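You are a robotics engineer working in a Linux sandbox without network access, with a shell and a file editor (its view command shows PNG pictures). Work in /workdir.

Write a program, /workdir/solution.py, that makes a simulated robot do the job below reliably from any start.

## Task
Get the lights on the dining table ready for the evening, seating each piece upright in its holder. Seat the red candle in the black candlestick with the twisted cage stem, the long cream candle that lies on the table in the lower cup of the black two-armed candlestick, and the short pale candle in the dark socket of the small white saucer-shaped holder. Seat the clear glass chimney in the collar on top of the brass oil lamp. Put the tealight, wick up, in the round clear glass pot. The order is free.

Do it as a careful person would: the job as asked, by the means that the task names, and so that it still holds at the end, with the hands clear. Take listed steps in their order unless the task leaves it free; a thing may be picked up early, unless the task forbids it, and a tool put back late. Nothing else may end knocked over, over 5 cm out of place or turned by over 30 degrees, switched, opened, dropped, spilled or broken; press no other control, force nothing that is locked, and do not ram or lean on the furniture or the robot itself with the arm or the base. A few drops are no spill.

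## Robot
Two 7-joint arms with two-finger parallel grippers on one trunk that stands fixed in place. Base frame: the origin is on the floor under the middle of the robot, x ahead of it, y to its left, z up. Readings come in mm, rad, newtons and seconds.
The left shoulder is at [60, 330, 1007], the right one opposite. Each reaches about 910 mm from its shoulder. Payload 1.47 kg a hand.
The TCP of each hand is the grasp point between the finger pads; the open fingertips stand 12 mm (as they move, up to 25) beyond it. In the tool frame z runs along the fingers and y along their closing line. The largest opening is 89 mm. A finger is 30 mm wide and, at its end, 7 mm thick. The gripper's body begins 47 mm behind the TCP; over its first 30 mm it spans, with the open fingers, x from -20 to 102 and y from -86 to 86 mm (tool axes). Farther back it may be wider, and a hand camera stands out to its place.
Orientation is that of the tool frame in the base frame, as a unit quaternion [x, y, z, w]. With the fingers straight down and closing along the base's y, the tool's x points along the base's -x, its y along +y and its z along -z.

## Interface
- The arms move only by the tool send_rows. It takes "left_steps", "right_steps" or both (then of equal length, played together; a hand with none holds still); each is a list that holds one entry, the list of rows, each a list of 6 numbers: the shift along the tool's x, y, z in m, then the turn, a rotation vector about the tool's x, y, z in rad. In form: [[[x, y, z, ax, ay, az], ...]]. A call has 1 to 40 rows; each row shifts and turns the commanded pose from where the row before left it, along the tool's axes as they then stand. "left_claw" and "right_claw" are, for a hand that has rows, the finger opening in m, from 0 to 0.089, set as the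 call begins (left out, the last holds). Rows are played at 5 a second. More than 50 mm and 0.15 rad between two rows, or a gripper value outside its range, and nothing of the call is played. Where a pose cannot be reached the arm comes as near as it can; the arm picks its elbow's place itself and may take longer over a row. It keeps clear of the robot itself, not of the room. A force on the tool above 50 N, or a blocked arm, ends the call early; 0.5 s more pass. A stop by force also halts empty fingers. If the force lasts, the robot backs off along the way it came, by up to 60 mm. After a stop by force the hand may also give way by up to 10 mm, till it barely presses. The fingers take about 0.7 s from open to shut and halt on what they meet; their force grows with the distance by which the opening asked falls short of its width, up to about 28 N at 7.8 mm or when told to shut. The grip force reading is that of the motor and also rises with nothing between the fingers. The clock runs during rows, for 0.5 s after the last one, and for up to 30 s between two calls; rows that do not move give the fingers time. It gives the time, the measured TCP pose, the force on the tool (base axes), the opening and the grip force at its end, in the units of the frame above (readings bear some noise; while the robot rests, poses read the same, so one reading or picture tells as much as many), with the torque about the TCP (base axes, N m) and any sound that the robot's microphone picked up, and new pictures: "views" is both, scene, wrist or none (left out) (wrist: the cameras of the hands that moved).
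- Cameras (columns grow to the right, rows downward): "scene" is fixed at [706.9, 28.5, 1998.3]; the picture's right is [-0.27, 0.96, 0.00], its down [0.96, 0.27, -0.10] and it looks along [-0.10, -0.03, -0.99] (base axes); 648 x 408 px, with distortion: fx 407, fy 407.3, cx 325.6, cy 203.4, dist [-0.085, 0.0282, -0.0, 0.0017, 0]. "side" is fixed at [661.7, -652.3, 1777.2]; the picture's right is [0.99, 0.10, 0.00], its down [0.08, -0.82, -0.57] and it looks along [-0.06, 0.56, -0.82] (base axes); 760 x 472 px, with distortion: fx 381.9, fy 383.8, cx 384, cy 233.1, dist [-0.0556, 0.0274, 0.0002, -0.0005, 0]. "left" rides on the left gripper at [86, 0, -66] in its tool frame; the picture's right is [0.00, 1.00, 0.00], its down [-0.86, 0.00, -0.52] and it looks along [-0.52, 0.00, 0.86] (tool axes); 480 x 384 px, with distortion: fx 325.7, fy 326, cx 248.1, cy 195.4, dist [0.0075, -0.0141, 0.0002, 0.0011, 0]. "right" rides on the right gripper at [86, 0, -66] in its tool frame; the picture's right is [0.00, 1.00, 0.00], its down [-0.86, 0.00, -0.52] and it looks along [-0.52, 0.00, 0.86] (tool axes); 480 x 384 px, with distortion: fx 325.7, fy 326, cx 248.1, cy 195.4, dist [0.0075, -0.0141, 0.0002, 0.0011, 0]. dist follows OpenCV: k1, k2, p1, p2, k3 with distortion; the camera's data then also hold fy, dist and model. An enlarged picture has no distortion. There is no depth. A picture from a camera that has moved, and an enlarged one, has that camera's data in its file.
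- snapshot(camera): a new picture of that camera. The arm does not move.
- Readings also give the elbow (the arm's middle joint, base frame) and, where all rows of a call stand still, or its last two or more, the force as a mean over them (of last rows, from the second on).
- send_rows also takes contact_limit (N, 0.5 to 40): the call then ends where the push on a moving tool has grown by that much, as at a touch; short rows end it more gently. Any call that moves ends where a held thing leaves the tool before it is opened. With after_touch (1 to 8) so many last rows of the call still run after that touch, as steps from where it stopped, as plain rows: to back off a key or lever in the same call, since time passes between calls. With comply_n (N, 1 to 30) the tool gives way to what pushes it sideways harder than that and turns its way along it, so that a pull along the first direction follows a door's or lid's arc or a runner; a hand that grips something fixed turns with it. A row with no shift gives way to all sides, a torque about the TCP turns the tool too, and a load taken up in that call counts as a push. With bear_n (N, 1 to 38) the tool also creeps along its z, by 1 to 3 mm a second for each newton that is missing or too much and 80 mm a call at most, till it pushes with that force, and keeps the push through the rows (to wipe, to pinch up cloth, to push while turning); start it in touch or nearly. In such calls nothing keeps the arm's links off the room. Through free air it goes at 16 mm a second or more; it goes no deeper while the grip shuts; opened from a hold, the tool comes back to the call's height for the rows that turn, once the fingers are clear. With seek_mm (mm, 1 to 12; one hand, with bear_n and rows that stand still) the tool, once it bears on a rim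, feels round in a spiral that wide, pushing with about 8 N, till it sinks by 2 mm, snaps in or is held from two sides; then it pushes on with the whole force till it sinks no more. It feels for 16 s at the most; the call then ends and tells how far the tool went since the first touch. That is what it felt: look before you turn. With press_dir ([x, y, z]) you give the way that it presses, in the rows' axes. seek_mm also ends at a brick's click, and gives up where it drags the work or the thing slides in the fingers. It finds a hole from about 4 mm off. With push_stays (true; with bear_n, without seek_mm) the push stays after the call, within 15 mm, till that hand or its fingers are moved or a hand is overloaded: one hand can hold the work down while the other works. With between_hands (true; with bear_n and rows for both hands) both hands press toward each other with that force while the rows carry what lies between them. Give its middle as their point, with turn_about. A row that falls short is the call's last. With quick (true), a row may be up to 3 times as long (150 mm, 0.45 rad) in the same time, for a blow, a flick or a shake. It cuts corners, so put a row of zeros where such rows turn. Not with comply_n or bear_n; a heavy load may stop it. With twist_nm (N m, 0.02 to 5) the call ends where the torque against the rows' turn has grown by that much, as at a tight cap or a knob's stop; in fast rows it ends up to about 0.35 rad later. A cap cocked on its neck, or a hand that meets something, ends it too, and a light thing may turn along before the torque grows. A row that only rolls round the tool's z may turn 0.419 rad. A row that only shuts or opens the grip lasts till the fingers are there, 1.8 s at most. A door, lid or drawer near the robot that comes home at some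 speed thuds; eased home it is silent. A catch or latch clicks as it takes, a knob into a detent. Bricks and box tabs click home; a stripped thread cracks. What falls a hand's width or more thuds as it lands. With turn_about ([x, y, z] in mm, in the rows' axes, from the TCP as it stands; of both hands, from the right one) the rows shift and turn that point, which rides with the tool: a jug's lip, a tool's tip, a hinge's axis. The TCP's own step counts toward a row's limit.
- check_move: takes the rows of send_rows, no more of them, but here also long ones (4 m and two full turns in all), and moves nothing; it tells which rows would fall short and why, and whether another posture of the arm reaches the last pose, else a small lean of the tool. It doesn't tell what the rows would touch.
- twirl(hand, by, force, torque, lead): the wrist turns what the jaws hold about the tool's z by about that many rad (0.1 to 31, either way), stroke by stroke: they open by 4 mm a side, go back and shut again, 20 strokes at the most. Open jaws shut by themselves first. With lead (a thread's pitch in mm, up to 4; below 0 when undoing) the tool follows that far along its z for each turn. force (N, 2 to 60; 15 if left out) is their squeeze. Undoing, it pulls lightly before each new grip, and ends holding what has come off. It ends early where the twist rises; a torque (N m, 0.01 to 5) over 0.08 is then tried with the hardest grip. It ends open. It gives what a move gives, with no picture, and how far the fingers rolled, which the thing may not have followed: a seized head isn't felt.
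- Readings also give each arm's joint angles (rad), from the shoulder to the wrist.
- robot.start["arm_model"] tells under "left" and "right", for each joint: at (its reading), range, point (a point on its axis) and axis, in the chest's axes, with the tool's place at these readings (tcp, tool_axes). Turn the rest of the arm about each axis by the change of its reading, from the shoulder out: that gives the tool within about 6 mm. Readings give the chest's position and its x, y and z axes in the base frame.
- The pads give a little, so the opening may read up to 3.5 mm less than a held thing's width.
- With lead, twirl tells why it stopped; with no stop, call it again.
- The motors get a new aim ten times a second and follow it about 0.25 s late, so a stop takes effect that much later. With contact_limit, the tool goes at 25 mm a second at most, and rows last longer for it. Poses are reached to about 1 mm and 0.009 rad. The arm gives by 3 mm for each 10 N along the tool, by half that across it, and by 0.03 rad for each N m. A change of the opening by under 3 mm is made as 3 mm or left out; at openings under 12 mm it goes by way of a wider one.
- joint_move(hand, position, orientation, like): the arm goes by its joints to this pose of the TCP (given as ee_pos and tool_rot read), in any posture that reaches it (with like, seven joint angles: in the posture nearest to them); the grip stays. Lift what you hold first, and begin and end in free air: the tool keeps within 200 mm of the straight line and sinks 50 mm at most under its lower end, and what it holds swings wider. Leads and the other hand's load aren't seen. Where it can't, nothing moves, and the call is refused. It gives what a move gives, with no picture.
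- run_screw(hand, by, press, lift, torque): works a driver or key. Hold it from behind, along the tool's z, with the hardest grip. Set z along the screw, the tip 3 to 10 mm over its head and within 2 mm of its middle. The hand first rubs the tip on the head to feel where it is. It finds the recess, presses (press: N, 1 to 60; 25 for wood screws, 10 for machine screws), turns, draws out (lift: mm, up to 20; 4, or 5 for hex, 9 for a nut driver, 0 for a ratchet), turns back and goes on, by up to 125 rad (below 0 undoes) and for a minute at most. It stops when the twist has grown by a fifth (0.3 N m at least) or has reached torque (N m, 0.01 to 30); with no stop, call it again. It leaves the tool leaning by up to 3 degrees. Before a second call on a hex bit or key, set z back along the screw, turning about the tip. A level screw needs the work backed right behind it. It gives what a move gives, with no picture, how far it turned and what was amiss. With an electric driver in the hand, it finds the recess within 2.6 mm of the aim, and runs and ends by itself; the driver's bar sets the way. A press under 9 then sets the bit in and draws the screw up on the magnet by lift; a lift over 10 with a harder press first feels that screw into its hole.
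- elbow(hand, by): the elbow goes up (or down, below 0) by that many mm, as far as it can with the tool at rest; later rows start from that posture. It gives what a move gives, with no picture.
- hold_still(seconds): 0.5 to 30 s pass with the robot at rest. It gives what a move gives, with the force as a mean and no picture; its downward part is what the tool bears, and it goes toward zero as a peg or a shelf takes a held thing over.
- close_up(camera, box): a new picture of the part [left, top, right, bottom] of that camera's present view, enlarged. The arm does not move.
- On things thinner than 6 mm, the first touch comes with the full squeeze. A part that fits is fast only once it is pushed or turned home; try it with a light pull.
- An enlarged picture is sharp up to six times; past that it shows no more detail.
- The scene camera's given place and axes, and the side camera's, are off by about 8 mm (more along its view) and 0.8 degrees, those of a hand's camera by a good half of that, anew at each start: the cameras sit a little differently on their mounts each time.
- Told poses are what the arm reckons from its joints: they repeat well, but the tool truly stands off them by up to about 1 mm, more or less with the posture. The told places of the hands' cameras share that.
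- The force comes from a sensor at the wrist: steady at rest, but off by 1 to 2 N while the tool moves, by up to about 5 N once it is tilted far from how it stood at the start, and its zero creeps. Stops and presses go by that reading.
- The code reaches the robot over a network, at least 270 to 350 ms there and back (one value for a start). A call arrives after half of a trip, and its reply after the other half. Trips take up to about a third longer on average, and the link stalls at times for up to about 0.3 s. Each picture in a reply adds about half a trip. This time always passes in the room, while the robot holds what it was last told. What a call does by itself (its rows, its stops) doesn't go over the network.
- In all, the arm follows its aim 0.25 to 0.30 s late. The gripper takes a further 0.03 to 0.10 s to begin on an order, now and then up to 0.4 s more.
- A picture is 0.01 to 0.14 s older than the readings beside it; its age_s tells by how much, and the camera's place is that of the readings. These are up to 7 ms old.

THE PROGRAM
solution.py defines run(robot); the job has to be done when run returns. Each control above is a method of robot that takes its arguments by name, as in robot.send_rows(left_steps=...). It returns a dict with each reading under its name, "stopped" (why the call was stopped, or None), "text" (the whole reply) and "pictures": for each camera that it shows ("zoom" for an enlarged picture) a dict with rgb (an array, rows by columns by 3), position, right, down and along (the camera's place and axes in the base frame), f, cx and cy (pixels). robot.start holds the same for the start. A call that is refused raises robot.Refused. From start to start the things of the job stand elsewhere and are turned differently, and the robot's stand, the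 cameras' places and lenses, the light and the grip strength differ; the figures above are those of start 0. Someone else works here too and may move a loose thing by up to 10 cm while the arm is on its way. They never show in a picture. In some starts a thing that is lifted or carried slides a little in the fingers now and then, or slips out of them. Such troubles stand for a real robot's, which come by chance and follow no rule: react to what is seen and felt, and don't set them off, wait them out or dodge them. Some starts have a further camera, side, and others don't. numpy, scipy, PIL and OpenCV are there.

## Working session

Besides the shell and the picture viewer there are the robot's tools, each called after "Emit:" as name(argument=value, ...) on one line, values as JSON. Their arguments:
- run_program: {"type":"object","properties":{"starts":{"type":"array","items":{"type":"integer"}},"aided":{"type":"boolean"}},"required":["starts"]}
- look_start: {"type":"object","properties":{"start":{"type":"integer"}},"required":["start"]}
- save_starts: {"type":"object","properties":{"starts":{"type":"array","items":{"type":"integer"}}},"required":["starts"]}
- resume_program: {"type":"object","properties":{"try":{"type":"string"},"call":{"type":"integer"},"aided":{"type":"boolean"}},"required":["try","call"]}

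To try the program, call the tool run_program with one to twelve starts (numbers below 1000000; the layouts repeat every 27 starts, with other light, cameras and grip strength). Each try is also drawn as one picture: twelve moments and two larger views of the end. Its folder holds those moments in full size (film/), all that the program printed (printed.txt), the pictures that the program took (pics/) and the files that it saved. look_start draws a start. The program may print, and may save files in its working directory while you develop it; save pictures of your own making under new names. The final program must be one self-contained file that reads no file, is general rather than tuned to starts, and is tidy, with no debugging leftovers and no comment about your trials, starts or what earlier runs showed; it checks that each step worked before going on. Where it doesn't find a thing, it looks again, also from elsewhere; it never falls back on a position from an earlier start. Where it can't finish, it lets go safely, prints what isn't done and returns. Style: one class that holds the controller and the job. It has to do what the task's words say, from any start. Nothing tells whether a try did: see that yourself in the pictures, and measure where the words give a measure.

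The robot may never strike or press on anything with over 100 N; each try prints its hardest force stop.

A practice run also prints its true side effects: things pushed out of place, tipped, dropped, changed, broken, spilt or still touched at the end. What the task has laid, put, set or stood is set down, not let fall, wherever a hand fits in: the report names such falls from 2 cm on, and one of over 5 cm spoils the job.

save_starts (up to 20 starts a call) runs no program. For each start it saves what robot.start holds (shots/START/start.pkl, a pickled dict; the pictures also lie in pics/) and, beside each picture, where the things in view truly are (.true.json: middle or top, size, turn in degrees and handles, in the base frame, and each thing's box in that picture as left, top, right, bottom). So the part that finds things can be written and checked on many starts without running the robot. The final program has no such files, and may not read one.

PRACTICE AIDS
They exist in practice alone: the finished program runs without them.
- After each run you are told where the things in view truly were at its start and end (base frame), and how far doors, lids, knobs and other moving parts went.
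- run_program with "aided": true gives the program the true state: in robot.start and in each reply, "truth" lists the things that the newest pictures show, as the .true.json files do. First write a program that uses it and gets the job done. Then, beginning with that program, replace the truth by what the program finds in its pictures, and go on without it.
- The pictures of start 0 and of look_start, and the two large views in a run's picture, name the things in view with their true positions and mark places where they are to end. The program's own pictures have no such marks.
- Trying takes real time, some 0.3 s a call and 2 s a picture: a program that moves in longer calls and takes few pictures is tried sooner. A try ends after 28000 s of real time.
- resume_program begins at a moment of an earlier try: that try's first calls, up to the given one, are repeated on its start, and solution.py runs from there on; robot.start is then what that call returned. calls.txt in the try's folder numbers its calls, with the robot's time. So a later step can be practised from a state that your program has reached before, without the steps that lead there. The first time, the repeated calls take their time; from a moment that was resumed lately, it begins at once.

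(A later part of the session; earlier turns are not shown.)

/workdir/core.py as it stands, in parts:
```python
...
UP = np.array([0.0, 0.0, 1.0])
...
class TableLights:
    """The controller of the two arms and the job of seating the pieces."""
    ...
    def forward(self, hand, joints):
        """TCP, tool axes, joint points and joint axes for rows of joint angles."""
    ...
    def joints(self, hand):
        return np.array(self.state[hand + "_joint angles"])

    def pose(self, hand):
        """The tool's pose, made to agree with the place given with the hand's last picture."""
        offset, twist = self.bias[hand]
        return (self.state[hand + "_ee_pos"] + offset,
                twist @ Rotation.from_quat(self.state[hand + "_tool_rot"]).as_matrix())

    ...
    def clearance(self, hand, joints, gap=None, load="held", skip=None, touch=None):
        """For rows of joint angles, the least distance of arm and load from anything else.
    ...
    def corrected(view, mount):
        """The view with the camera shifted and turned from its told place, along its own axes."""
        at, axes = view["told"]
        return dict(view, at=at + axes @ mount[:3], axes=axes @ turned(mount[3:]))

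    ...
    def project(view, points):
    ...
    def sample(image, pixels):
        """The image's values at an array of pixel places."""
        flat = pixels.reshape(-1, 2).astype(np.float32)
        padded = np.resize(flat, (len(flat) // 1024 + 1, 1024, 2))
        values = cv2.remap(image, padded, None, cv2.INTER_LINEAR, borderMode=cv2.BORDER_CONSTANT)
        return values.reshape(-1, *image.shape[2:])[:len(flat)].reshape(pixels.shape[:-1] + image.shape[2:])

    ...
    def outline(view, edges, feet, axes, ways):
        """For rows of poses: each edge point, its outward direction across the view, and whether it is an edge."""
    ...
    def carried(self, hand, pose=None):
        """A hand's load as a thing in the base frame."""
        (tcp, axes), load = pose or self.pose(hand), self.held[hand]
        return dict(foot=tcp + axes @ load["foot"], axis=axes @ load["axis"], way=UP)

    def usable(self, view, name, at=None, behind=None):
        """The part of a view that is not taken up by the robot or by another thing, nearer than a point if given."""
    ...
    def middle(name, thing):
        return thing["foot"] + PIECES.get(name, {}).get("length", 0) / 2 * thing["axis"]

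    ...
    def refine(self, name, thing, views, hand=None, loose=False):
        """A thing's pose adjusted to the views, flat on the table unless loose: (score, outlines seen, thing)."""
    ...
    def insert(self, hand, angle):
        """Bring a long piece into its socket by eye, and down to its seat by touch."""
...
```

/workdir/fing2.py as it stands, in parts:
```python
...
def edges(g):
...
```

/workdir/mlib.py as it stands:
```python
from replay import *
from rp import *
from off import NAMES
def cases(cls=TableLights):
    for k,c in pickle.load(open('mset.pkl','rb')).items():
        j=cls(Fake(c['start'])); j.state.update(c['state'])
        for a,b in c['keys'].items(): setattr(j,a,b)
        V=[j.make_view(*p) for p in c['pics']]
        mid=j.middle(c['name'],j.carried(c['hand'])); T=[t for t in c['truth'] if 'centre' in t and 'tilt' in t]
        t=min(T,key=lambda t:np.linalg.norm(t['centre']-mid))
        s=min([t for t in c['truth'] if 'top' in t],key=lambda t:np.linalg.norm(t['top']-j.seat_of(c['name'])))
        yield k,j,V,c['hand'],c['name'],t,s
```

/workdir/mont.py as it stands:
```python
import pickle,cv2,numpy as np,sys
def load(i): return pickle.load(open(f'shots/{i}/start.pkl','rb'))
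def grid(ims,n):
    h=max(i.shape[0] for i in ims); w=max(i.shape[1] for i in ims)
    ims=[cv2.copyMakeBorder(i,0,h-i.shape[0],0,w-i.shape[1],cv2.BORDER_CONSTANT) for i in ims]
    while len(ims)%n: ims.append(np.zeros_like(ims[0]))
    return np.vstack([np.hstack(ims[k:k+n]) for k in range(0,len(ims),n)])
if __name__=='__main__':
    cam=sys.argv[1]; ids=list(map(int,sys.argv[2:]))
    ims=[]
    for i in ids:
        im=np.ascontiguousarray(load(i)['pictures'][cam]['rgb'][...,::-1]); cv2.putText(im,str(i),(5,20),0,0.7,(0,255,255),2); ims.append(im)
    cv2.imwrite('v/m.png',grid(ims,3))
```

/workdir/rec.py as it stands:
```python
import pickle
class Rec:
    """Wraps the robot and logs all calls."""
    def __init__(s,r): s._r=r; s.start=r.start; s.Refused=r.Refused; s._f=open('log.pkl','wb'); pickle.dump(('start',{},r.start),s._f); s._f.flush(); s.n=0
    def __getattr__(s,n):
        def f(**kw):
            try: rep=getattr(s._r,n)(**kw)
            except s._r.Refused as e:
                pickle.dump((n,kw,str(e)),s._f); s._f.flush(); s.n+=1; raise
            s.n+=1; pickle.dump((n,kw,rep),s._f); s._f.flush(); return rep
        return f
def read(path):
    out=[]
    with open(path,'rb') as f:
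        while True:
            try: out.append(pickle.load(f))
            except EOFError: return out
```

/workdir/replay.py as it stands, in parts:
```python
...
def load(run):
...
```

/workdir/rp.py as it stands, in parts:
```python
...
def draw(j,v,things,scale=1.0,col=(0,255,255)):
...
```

View /workdir/v/m.png

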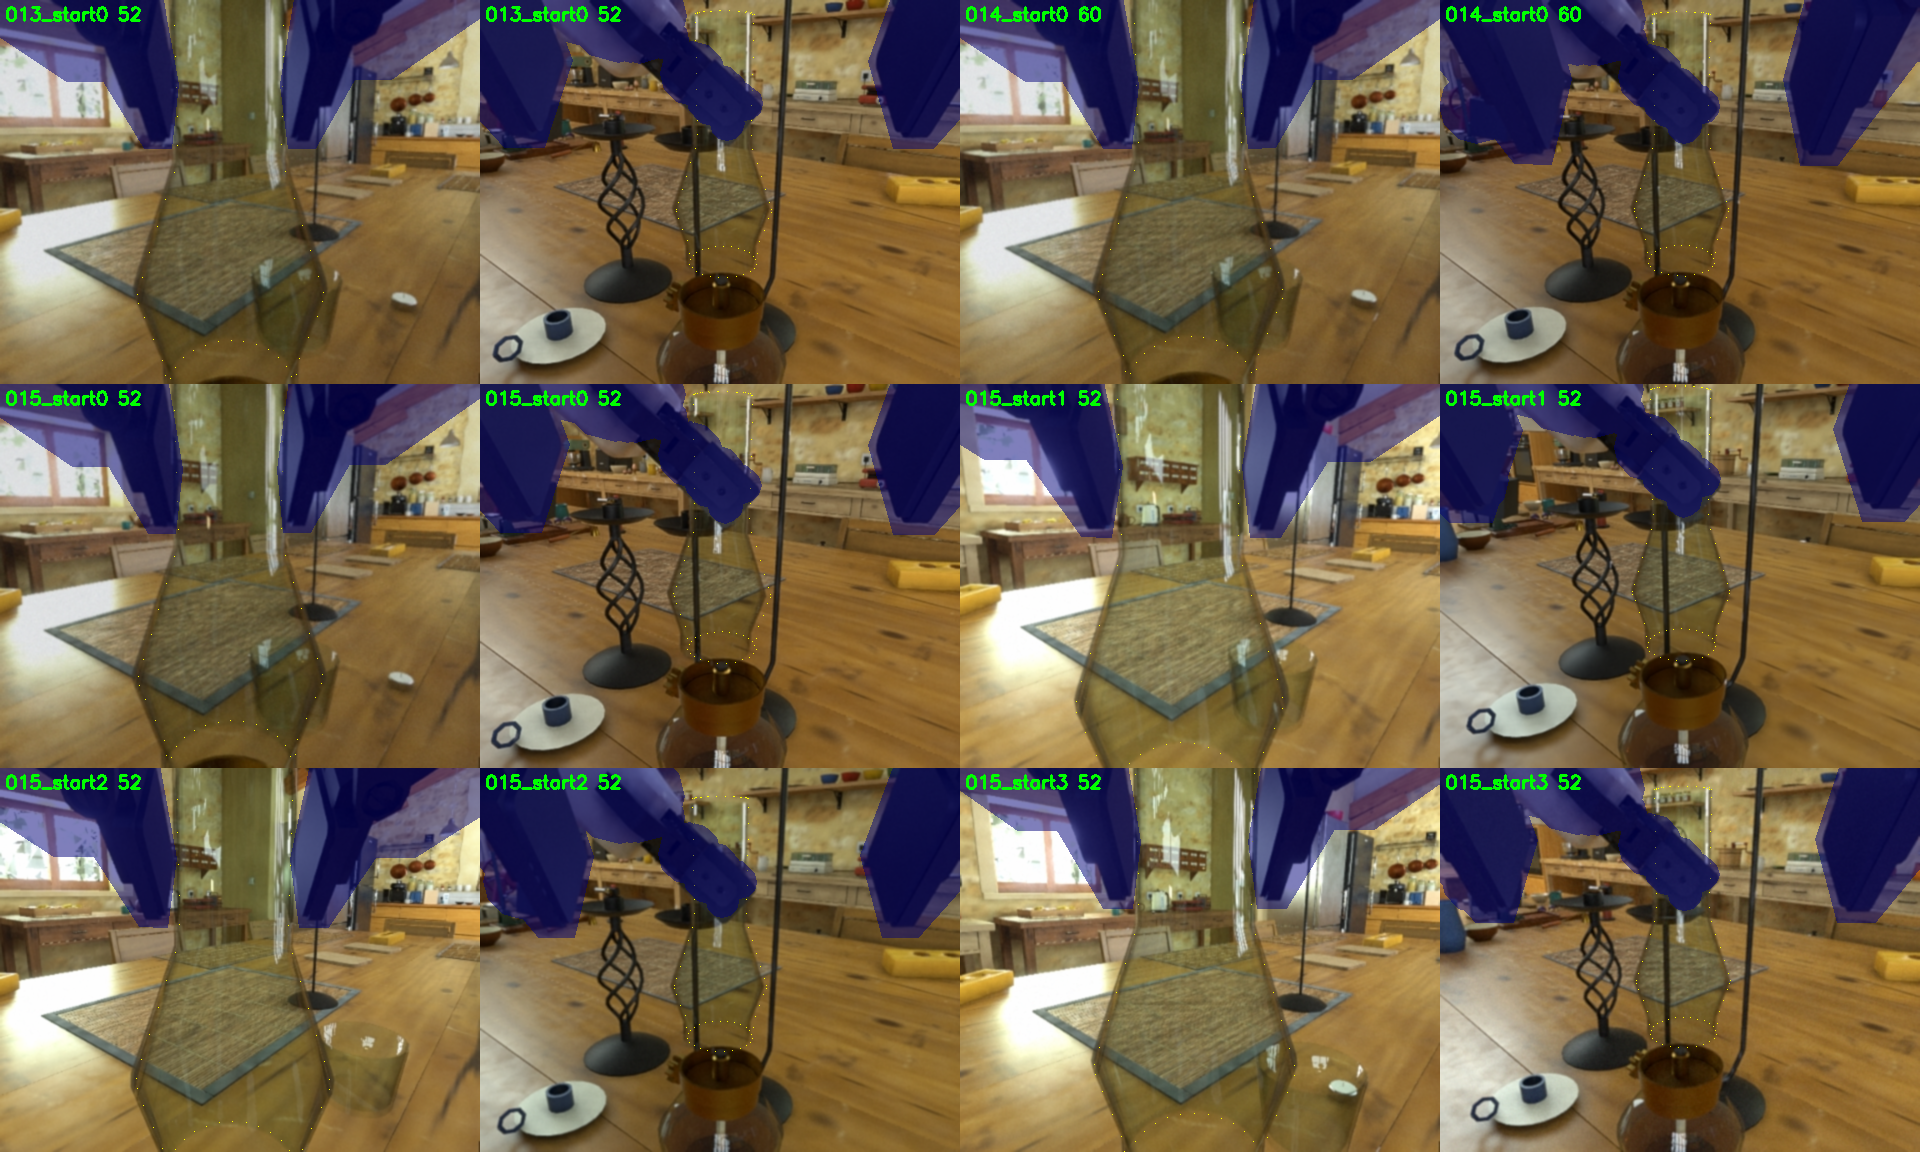

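```bash
cd /workdir && cat > t14.py <<'E'
from mlib import *
acc={}
for k,j,V,h,n,t,s in cases():
    if n!=sys.argv[1]: continue
    for vi,v in enumerate(V):
        sc,seen,th=j.refine(n,j.carried(h),[v],h,loose=True); e=j.edges[n]
        m=j.usable(v,n,j.pose(h)[0],PIECES[n]['holder'])
        th=j.carried(h); x,_,vv=j.fit([v],[(e,[m],lambda x:(th['foot'],th['axis'],UP,x[0]))],[0.1],'none'); v=vv[0]
        p,a,ok=j.outline(v,e,th['foot'][None],th['axis'][None],UP[None])
        for w in (1,2.5):
            i,o=(j.project(v,p+sg*w*a)[0] for sg in(-1,1)); good=ok[0]&(j.sample(m,i)+j.sample(m,o)>1.99)
            st=j.sample(v['log'],i)-j.sample(v['log'],o)
            for q in np.flatnonzero(good): acc.setdefault((vi,w,int(e[q,5]),int(e[q,7]>0),int(e[q,1]//22*22)),[]).append(st[q])
for k in sorted(acc):
    a=np.array(acc[k]); print(k,len(a),np.percentile(a[:,0],[10,25,50,75,90]),np.median(a,0))
E
python3 t14.py chimney
```

```text
(0, 1, -1, 0, 0) 16 [-0.55 -0.51 -0.44 -0.41 -0.37] [-0.44 -0.44 -0.45]
(0, 1, -1, 0, 22) 24 [-0.57 -0.55 -0.51 -0.36 -0.32] [-0.51 -0.49 -0.5 ]
(0, 1, -1, 0, 44) 24 [-0.56 -0.5  -0.42 -0.33 -0.18] [-0.42 -0.47 -0.61]
(0, 1, -1, 0, 66) 36 [-0.5  -0.45 -0.38 -0.26  0.03] [-0.38 -0.36 -0.47]
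(0, 1, -1, 0, 88) 5 [-0.38 -0.23  0.15  0.19  0.39] [0.15 0.23 0.23]
(0, 1, -1, 0, 110) 5 [-0.57 -0.39  0.06  0.43  0.68] [ 0.06  0.1  -0.03]
(0, 1, -1, 0, 132) 8 [-0.62 -0.52 -0.33 -0.08  0.05] [-0.33 -0.25 -0.25]
(0, 1, 0, 1, 0) 71 [0.08 0.1  0.14 0.16 0.19] [0.14 0.1  0.13]
(0, 1, 1, 0, 22) 24 [-0.74 -0.59 -0.5  -0.33 -0.21] [-0.5  -0.51 -0.41]
(0, 2.5, -1, 0, 0) 16 [-0.53 -0.47 -0.39 -0.34 -0.31] [-0.39 -0.32 -0.46]
(0, 2.5, -1, 0, 22) 24 [-0.68 -0.63 -0.57 -0.42 -0.3 ] [-0.57 -0.51 -0.43]
(0, 2.5, -1, 0, 44) 24 [-0.62 -0.54 -0.4  -0.29 -0.2 ] [-0.4  -0.43 -0.66]
(0, 2.5, -1, 0, 66) 36 [-0.53 -0.5  -0.33 -0.11  0.27] [-0.33 -0.27 -0.36]
(0, 2.5, -1, 0, 132) 3 [-0.47 -0.4  -0.29  0.02  0.2 ] [-0.29 -0.16 -0.16]
(0, 2.5, 0, 1, 0) 68 [0.04 0.11 0.16 0.23 0.27] [0.16 0.11 0.11]
(0, 2.5, 1, 0, 22) 24 [-0.88 -0.82 -0.5  -0.26 -0.12] [-0.5  -0.53 -0.64]
(1, 1, -1, 0, 0) 24 [-0.37 -0.36 -0.34 -0.3  -0.29] [-0.34 -0.32 -0.45]
(1, 1, -1, 0, 22) 24 [-0.45 -0.42 -0.4  -0.35 -0.11] [-0.4  -0.38 -0.46]
(1, 1, -1, 0, 44) 24 [-0.37 -0.29 -0.2  -0.15 -0.05] [-0.2  -0.24 -0.45]
(1, 1, -1, 0, 66) 36 [-0.43 -0.38 -0.29 -0.01  0.36] [-0.29 -0.27 -0.34]
(1, 1, -1, 0, 88) 20 [-0.12 -0.07 -0.01  0.15  0.44] [-0.01  0.08  0.06]
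(1, 1, -1, 0, 132) 12 [-0.31  0.15  0.22  0.3   0.51] [0.22 0.32 0.58]
(1, 1, -1, 0, 154) 20 [-0.38 -0.09  0.17  0.32  0.56] [0.17 0.21 0.39]
(1, 1, 0, 1, 0) 78 [-0.12  0.04  0.07  0.09  0.15] [0.07 0.04 0.06]
(1, 1, 1, 0, 0) 72 [-0.17 -0.13 -0.1   0.11  0.21] [-0.1  -0.07 -0.09]
(1, 1, 1, 0, 22) 24 [-0.44 -0.42 -0.4  -0.34 -0.27] [-0.4  -0.41 -0.56]
(1, 1, 1, 0, 154) 51 [-0.12 -0.1  -0.06  0.02  0.21] [-0.06 -0.01  0.01]
(1, 1, 2, 1, 154) 52 [-0.13 -0.09 -0.06  0.05  0.19] [-0.06  0.01 -0.01]
(1, 2.5, -1, 0, 0) 24 [-0.43 -0.43 -0.38 -0.33 -0.3 ] [-0.38 -0.33 -0.37]
(1, 2.5, -1, 0, 22) 24 [-0.52 -0.49 -0.44 -0.37 -0.22] [-0.44 -0.37 -0.38]
(1, 2.5, -1, 0, 44) 24 [-0.41 -0.37 -0.32 -0.25 -0.19] [-0.32 -0.29 -0.46]
(1, 2.5, -1, 0, 66) 36 [-0.4  -0.37 -0.3  -0.08  0.47] [-0.3  -0.23 -0.27]
(1, 2.5, -1, 0, 88) 18 [-0.37 -0.22  0.02  0.33  0.69] [0.02 0.12 0.08]
(1, 2.5, -1, 0, 132) 12 [-0.45 -0.29 -0.06  0.02  0.08] [-0.06 -0.06  0.09]
(1, 2.5, -1, 0, 154) 17 [-0.24 -0.17  0.01  0.19  0.45] [0.01 0.14 0.42]
(1, 2.5, 0, 1, 0) 78 [-0.22  0.04  0.07  0.11  0.21] [0.07 0.02 0.02]
(1, 2.5, 1, 0, 0) 72 [-0.28 -0.17 -0.01  0.31  0.66] [-0.01 -0.01 -0.07]
(1, 2.5, 1, 0, 22) 24 [-0.55 -0.5  -0.47 -0.43 -0.4 ] [-0.47 -0.45 -0.62]
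(1, 2.5, 1, 0, 154) 51 [-0.16 -0.08  0.02  0.16  0.3 ] [0.02 0.08 0.12]
(1, 2.5, 2, 1, 154) 49 [-0.19 -0.09 -0.02  0.11  0.28] [-0.02  0.04  0.09]
```

```bash
cd /workdir && cat t5.py; cat > t15.py <<'E'
from replay import *
from rp import *
acc={}
for r in ('015_start0','015_start1','015_start2','015_start3'):
    L,at,view=load(r); j=at(31); vs=[i for i in range(1,31) if L[i][0] in('snapshot','close_up')]
    V=[j.corrected(v,j.mounts[v['camera']]) for v in map(view,vs)]
    for n in ('chimney','pot'):
      th=j.things[n]; e=j.edges[n]
      for v in V:
        m=j.usable(v,n); p,a,ok=j.outline(v,e,th['foot'][None],th['axis'][None],UP[None])
        for w in (2,):
            i,o=(j.project(v,p+sg*w*a)[0] for sg in(-1,1)); good=ok[0]&(j.sample(m,i)+j.sample(m,o)>1.99)
            st=j.sample(v['log'],i)-j.sample(v['log'],o)
            for q in np.flatnonzero(good): acc.setdefault((n,v['camera']=='scene',int(e[q,5]),int(e[q,7]>0),int(e[q,1]//44*44)),[]).append(st[q])
for k in sorted(acc):
    a=np.array(acc[k]); print(k,len(a),np.percentile(a[:,0],[10,25,50,75,90]),np.median(a,0))
E
python3 t15.py
```

```text
from rp import *
sub=eval(sys.argv[1])
for run in sys.argv[2:]:
    j,views,L,T=calibrated(run); print(run); views=[views[k] for k in sub]
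    for n in CLEAR:
        t=time.time()
        sc,th=j.search(n,views,(j.table_edge,-600),(j.table_edge+520,560),'candle' in n)
        t1=time.time()-t
        sh,th=j.refine(n,th,views)
        err=j.middle(n,th)-j.middle(n,T[n]); w=''
        if 'candle' in n: w=np.array([j.wick_contrast(n,th['foot']+PIECES[n]['length']*th['axis'],th['axis'],views),j.wick_contrast(n,th['foot'],-th['axis'],views)])
        j.things[n]=th
        print(f'  {n:14} {sc:.2f} {sh:.2f}',j.rate(n,th,views),err,round(np.degrees(np.arctan2(th['way'][1],th['way'][0])),1),f'{t1:.1f} {time.time()-t:.1f}',w)
    print('  false:',end=' ')
    for n in CLEAR:
        th=j.things[n]; vs=[]
        for v in views:
            v=dict(v,hidden=v['hidden'].copy())
            P=np.vstack([[x,y,0]+j.ring(12)*(r+3)+z*UP for x,y,r,b,tp in j.cylinders(n) for z in (b,tp)]); j.paint(v,v['hidden'],P); vs.append(v)
        print(n,round(j.search(n,vs,(j.table_edge,-600),(j.table_edge+520,560),'candle' in n)[0],2),end=', ')
    print()
    if len(sub)==12: pickle.dump(j.things,open(rundir(run)+'/things.pkl','wb'))
('chimney', False, -1, 0, 0) 102 [-0.39 -0.26 -0.15 -0.03  0.07] [-0.15 -0.13 -0.16]
('chimney', False, -1, 0, 44) 138 [-0.45 -0.39 -0.29 -0.11  0.17] [-0.29 -0.24 -0.22]
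('chimney', False, -1, 0, 88) 68 [-0.45 -0.36 -0.25 -0.17 -0.03] [-0.25 -0.21 -0.27]
('chimney', False, -1, 0, 132) 67 [-0.46 -0.38 -0.29 -0.21 -0.1 ] [-0.29 -0.24 -0.25]
('chimney', False, 0, 1, 0) 311 [0.05 0.08 0.1  0.15 0.25] [0.1  0.08 0.11]
('chimney', False, 1, 0, 0) 612 [-0.56 -0.49 -0.39 -0.2  -0.1 ] [-0.39 -0.32 -0.22]
('chimney', False, 1, 0, 132) 90 [-0.26 -0.22 -0.17 -0.12 -0.06] [-0.17 -0.15 -0.22]
('chimney', False, 2, 1, 132) 86 [-0.19 -0.04  0.11  0.17  0.21] [0.11 0.11 0.13]
('chimney', True, -1, 0, 132) 2 [-0.45 -0.44 -0.42 -0.39 -0.38] [-0.42 -0.36 -0.24]
('chimney', True, 0, 1, 0) 112 [0.04 0.09 0.16 0.28 0.46] [0.16 0.15 0.07]
('chimney', True, 1, 0, 0) 269 [-0.57 -0.53 -0.49 -0.43 -0.31] [-0.49 -0.44 -0.33]
('chimney', True, 1, 0, 132) 30 [-0.42 -0.29 -0.24 -0.2  -0.03] [-0.24 -0.24 -0.26]
('chimney', True, 2, 1, 132) 71 [0.02 0.11 0.18 0.21 0.27] [0.18 0.18 0.25]
('pot', False, -1, 0, 0) 215 [-0.26 -0.22 -0.18 -0.14 -0.1 ] [-0.18 -0.18 -0.23]
('pot', False, -1, 0, 44) 196 [-0.33 -0.28 -0.23 -0.17 -0.09] [-0.23 -0.22 -0.25]
('pot', False, 0, 1, 0) 541 [-0.09 -0.02  0.02  0.05  0.11] [0.02 0.02 0.04]
('pot', False, 1, 0, 0) 415 [-0.13 -0.11 -0.09 -0.06 -0.04] [-0.09 -0.09 -0.11]
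('pot', False, 1, 0, 88) 355 [-0.26 -0.18 -0.09 -0.03  0.05] [-0.09 -0.06 -0.06]
('pot', False, 2, 1, 88) 375 [-0.1   0.12  0.23  0.29  0.35] [0.23 0.23 0.28]
('pot', True, -1, 0, 0) 80 [-0.27 -0.21 -0.16 -0.08 -0.03] [-0.16 -0.15 -0.19]
('pot', True, -1, 0, 44) 80 [-0.41 -0.37 -0.27 -0.12  0.09] [-0.27 -0.28 -0.43]
('pot', True, 0, 1, 0) 252 [0.05 0.07 0.12 0.15 0.18] [0.12 0.12 0.19]
('pot', True, 1, 0, 0) 116 [-0.25 -0.15 -0.11 -0.09 -0.08] [-0.11 -0.11 -0.14]
('pot', True, 1, 0, 88) 254 [-0.27 -0.17 -0.1  -0.06  0.01] [-0.1  -0.07 -0.07]
('pot', True, 2, 1, 88) 116 [-0.05  0.07  0.22  0.25  0.27] [0.22 0.23 0.34]
```

```bash
cd /workdir && cat > t13.py <<'E'
from mlib import *
ims=[]
for k,j,V,h,n,t,s in cases():
    if n=='chimney' or k[0][:3]!='015': continue
    for v in V:
        T={n:j.carried(h)}; im=draw(j,v,T,1.0); m=j.usable(v,n,j.pose(h)[0],PIECES[n]['holder']); im[m<.5]=im[m<.5]//2+np.array([60,0,0],np.uint8)
        if v['axes'][2,1]>0: im=np.ascontiguousarray(im[::-1,::-1])
        cv2.putText(im,k[0]+' '+str(k[1]),(5,20),0,0.6,(0,255,0),2); ims.append(im)
    print(k,j.middle(n,j.carried(h))-t['centre'],t['tilt'])
cv2.imwrite('v/m.png',grid(ims,4))
E
python3 t13.py
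```

```text
('015_start0', 87) [ 0.74  0.28 -0.5 ] 0
('015_start0', 122) [1.11 1.08 0.54] 0
('015_start0', 176) [-0.01  1.45  1.2 ] 0
('015_start1', 107) [-0.65  0.18 -0.24] 0
('015_start2', 94) [-1.04  0.39 -0.76] 1
('015_start2', 129) [-2.39 -1.18  0.78] 0
('015_start2', 183) [-1.22 -0.76  1.17] 0
```

View /workdir/v/m.png

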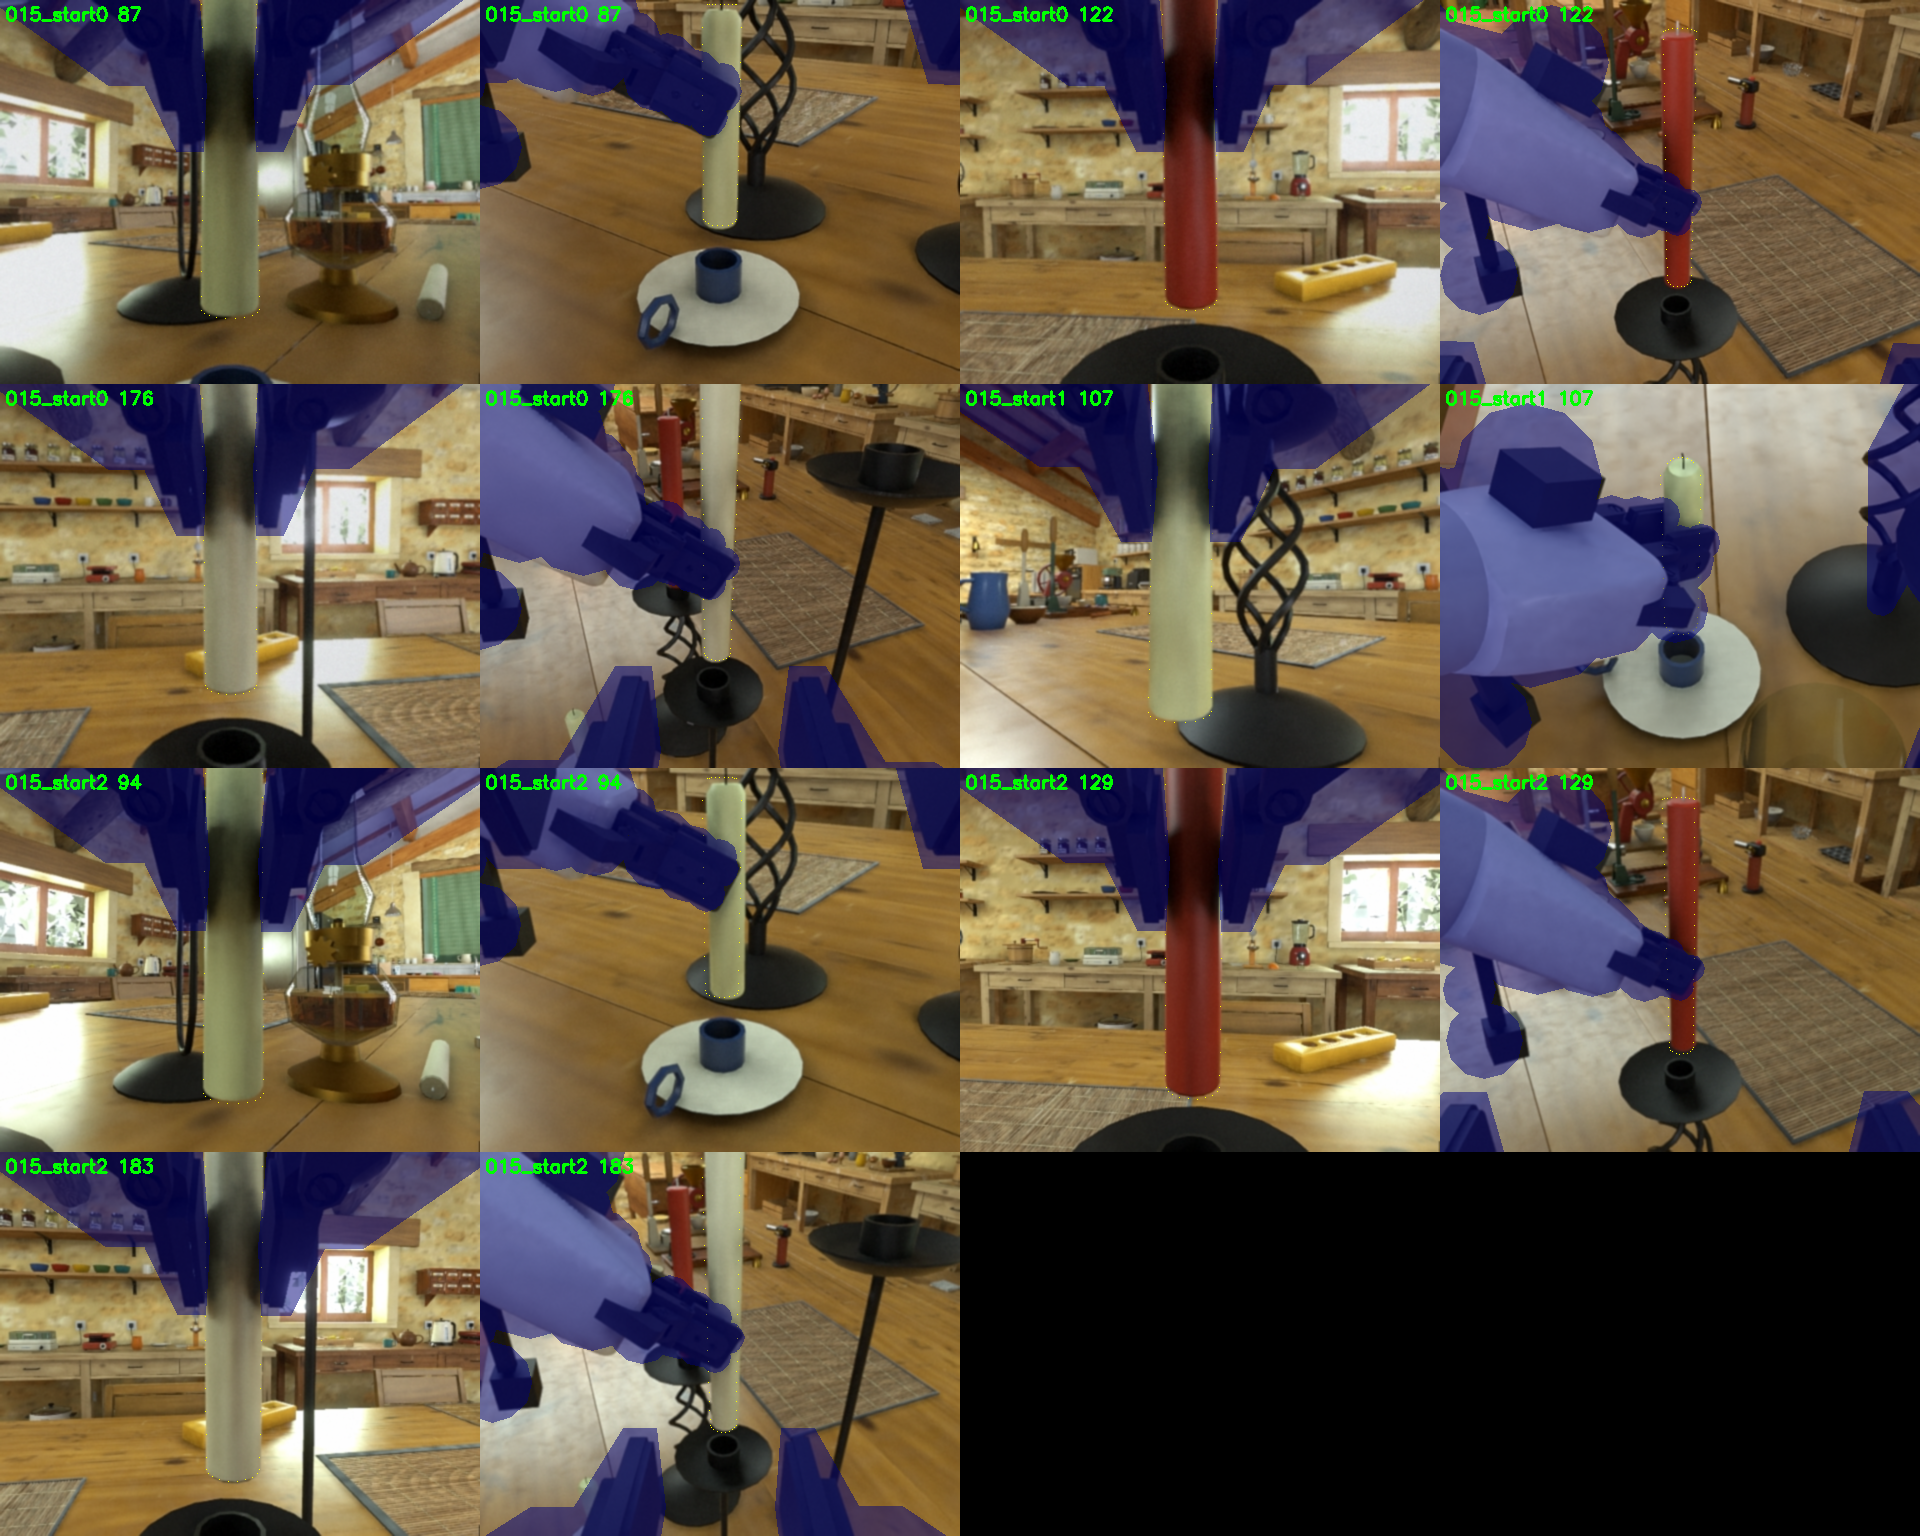

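```bash
cd /workdir && cat > t16.py <<'E'
from replay import *
from rp import *
L,at,view=load('015_start3')
for i in range(56,61):
    n,k,r=L[i]; print(i,n,{a:(np.array(b).round(2) if 'steps' not in a else len(b[0])) for a,b in k.items()}, r if isinstance(r,str) else (r['left_ee_pos'],r['left_joint angles']))
j=at(57); print(j.arms['left']['range'].T); q=np.linspace(j.joints('left'),L[58][1]['like'],8); print(j.forward('left',q)[0], j.clearance('left',q), j.joints('right'), j.pose('right')[0])
E
python3 t16.py; grep -l "refused" runs/*/dev.txt runs/*/printed.txt
```

```text
56 send_rows {'left_steps': 9, 'contact_limit': np.int64(8)} ([788.0, 53.4, 1034.8], [0.323, 0.88, -0.044, 0.721, 0.283, 1.107, 2.592])
runs/015_start3/dev.txt
runs/012_start0/printed.txt
runs/015_start3/printed.txtTraceback (most recent call last):
  File "/workdir/t16.py", line 5, in <module>
    n,k,r=L[i]; print(i,n,{a:(np.array(b).round(2) if 'steps' not in a else len(b[0])) for a,b in k.items()}, r if isinstance(r,str) else (r['left_ee_pos'],r['left_joint angles']))
                              ~~~~~~~~~~~~~~~~~^^^
numpy._core._exceptions._UFuncNoLoopError: ufunc 'multiply' did not contain a loop with signature matching types (dtype('<U5'), dtype('float64')) -> None
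```

```bash
cd /workdir && sed -i "s/(np.array(b).round(2) if 'steps' not in a else len(b\[0\]))/(b if a=='hand' else np.array(b).round(2) if 'steps' not in a else len(b[0]))/; s/(r\['left_ee_pos'\],r\['left_joint angles'\])/(r['left_ee_pos'],r['left_joint angles'])/" t16.py && python3 t16.py; grep refused runs/012_start0/printed.txt | head -3
```

```text
56 send_rows {'left_steps': 9, 'contact_limit': np.int64(8)} ([788.0, 53.4, 1034.8], [0.323, 0.88, -0.044, 0.721, 0.283, 1.107, 2.592])
57 joint_move {'hand': 'right', 'position': array([ 340.59, -372.53, 1415.96]), 'like': array([-0.15, -0.55,  0.  ,  1.35,  0.  ,  1.75,  2.  ]), 'orientation': array([-0.45,  0.84, -0.18,  0.23])} ([788.1, 53.5, 1034.8], [0.323, 0.878, -0.044, 0.723, 0.284, 1.107, 2.59])
58 joint_move {'hand': 'left', 'position': array([ 643.92, -172.89, 1015.37]), 'like': array([0.54, 0.91, 0.24, 0.72, 0.08, 1.14, 1.13]), 'orientation': array([0.94, 0.24, 0.01, 0.23])} it found no way there; nothing moved
59 joint_move {'hand': 'left', 'position': array([ 698.65,  -50.49, 1032.99]), 'like': array([0.36, 0.88, 0.16, 0.7 , 0.27, 1.29, 1.49]), 'orientation': array([ 0.83,  0.5 , -0.08,  0.22])} ([698.5, -50.8, 1033.5], [0.34, 0.881, 0.209, 0.695, 0.23, 1.293, 1.51])
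60 joint_move {'hand': 'left', 'position': array([ 632.97, -141.14,  875.29]), 'like': array([ 0.4 ,  0.96,  0.55,  1.05, -0.58,  1.01, -2.72]), 'orientation': array([ 0.26,  0.96, -0.03,  0.12])} it found no way there; nothing moved
[[-3.05 -2.02 -3.05 -0.05 -3.05 -1.66 -3.05]
 [ 3.05  2.06  3.05  3.16  3.05  3.11  3.05]]
[[ 787.36   52.94 1034.9 ]
 [ 771.6    17.52 1030.75]
 [ 754.15  -16.98 1027.05]
 [ 735.07  -50.48 1023.81]
 [ 714.43  -82.89 1021.02]
 [ 692.3  -114.14 1018.69]
 [ 668.77 -144.17 1016.8 ]
 [ 643.92 -172.89 1015.37]] [ 36.54  32.53  40.76  64.17  87.56 117.12 148.76 160.17] [-0.13 -0.55 -0.01  1.35 -0.01  1.75  2.01] [ 340.32 -372.61 1414.79]
    raise RuntimeError(f"{control} was refused: {refusal}") from refusal
RuntimeError: send_rows was refused: row 1 steps farther than a row can; nothing moved
```

```bash
cd /workdir && cp solution.py stub.py && cat > solution.py <<'E'
import sys; sys.path.insert(0,'/workdir')
from core import *
from rec import read
np.set_printoptions(precision=2,suppress=True,linewidth=200)
def run(robot):
    L=read('/workdir/runs/015_start3/log.pkl'); k=L[58][1]
    st=dict(L[0][2]); st.update(robot.start); st['pictures']=L[0][2]['pictures']; st['arm_model']=L[0][2]['arm_model']
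    class R: start=st; Refused=robot.Refused
    j=TableLights(R); j.robot=robot
    tcp,ax=j.pose('left'); T=Rotation.from_quat(k['orientation']).as_matrix()
    r=robot.check_move(left_steps=[[[*(ax.T@(k['position']-tcp)/1000),*Rotation.from_matrix(ax.T@T).as_rotvec()]]]); print(r['text'][:400])
    q0=j.joints('left'); q1=np.array(k['like'])
    for part in (1,.9,.75,.5,.75,.9,1):
        q=q0+part*(q1-q0); p,t=(a[0] for a in j.forward('left',q)[:2])
        try: r=robot.joint_move(hand='left',position=p.tolist(),orientation=Rotation.from_matrix(t).as_quat().tolist(),like=q.tolist()); print(part,'ok',q,r['left_joint angles'])
        except robot.Refused as e: print(part,e)
E
```

```text
(no output)
```

Emit:
resume_program(try="015_start3", call=57, aided=true)

```text
start 3: the program ran to its end; ended at 132 s after 8 calls; force stops 0; side effects: lamp chimney is still touched; picture: runs/016_start3/film.png
truly, at the start (base frame, mm): spare candle middle [630.0, 30.0, 770.0], turned 180.0 degrees; twisted candlestick socket top [910.0, 350.0, 995.0], turned 180.0 degrees; spare candle middle [710.0, -50.0, 770.0], turned 180.0 degrees; twin candlestick low socket top [884.0, 167.0, 1006.0], turned 180.0 degrees; candle middle [640.0, 395.0, 770.0], turned 180.0 degrees; chamberstick socket top [760.0, 290.0, 772.0], turned 120.0 degrees; lamp chimney middle [722.0, 174.0, 845.0], turned 99.0 degrees; lamp gallery top [790.0, 50.0, 900.0], turned 180.0 degrees; tealight middle [857.0, -319.0, 767.0], turned -141.0 degrees; glass pot top [860.0, -210.0, 768.0], turned 179.0 degrees
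truly, at the end (base frame, mm): spare candle middle [630.0, 30.0, 770.0], turned 180.0 degrees; twisted candlestick socket top [910.0, 350.0, 995.0], turned 180.0 degrees; spare candle middle [710.0, -50.0, 770.0], turned 180.0 degrees; twin candlestick low socket top [884.0, 167.0, 1006.0], turned 180.0 degrees; candle middle [640.0, 395.0, 770.0], turned 180.0 degrees; chamberstick socket top [760.0, 290.0, 772.0], turned 120.0 degrees; lamp chimney middle [671.0, -172.0, 991.0], turned 14.0 degrees; lamp gallery top [790.0, 50.0, 900.0], turned 180.0 degrees; tealight middle [857.0, -319.0, 767.0], turned -141.0 degrees; glass pot top [860.0, -210.0, 768.0], turned 179.0 degrees; glass pot middle [860.0, -210.0, 805.0], turned 179.0 degrees; oil lamp middle [790.0, 50.0, 841.0], turned 180.0 degrees; lamp wick wheel middle [790.0, 102.0, 888.0], turned to 0.0 degrees (shut 0.0, open 90.0); twin candlestick middle [922.0, 135.0, 985.0], turned 180.0 degrees
truly, parts that move: lamp wick wheel turns from 0 (shut) to 90 (open) degrees: 0 at the start, 0 to 0 on the way, 0 at the end
every row is in reach
1 it found no way there; nothing moved
0.9 it found no way there; nothing moved
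0.75 ok [0.49 0.9  0.17 0.72 0.13 1.13 1.49] [0.494, 0.908, 0.15, 0.705, 0.152, 1.143, 1.489]
0.5 ok [0.43 0.89 0.1  0.72 0.18 1.12 1.86] [0.443, 0.892, 0.072, 0.723, 0.208, 1.126, 1.85]
0.75 ok [0.49 0.9  0.17 0.72 0.13 1.13 1.49] [0.499, 0.913, 0.143, 0.696, 0.152, 1.15, 1.491]
0.9 ok [0.52 0.91 0.21 0.72 0.1  1.14 1.27] [0.532, 0.901, 0.187, 0.724, 0.119, 1.136, 1.272]
1 ok [0.54 0.91 0.24 0.72 0.08 1.14 1.13] [0.553, 0.913, 0.216, 0.709, 0.099, 1.148, 1.126]
```

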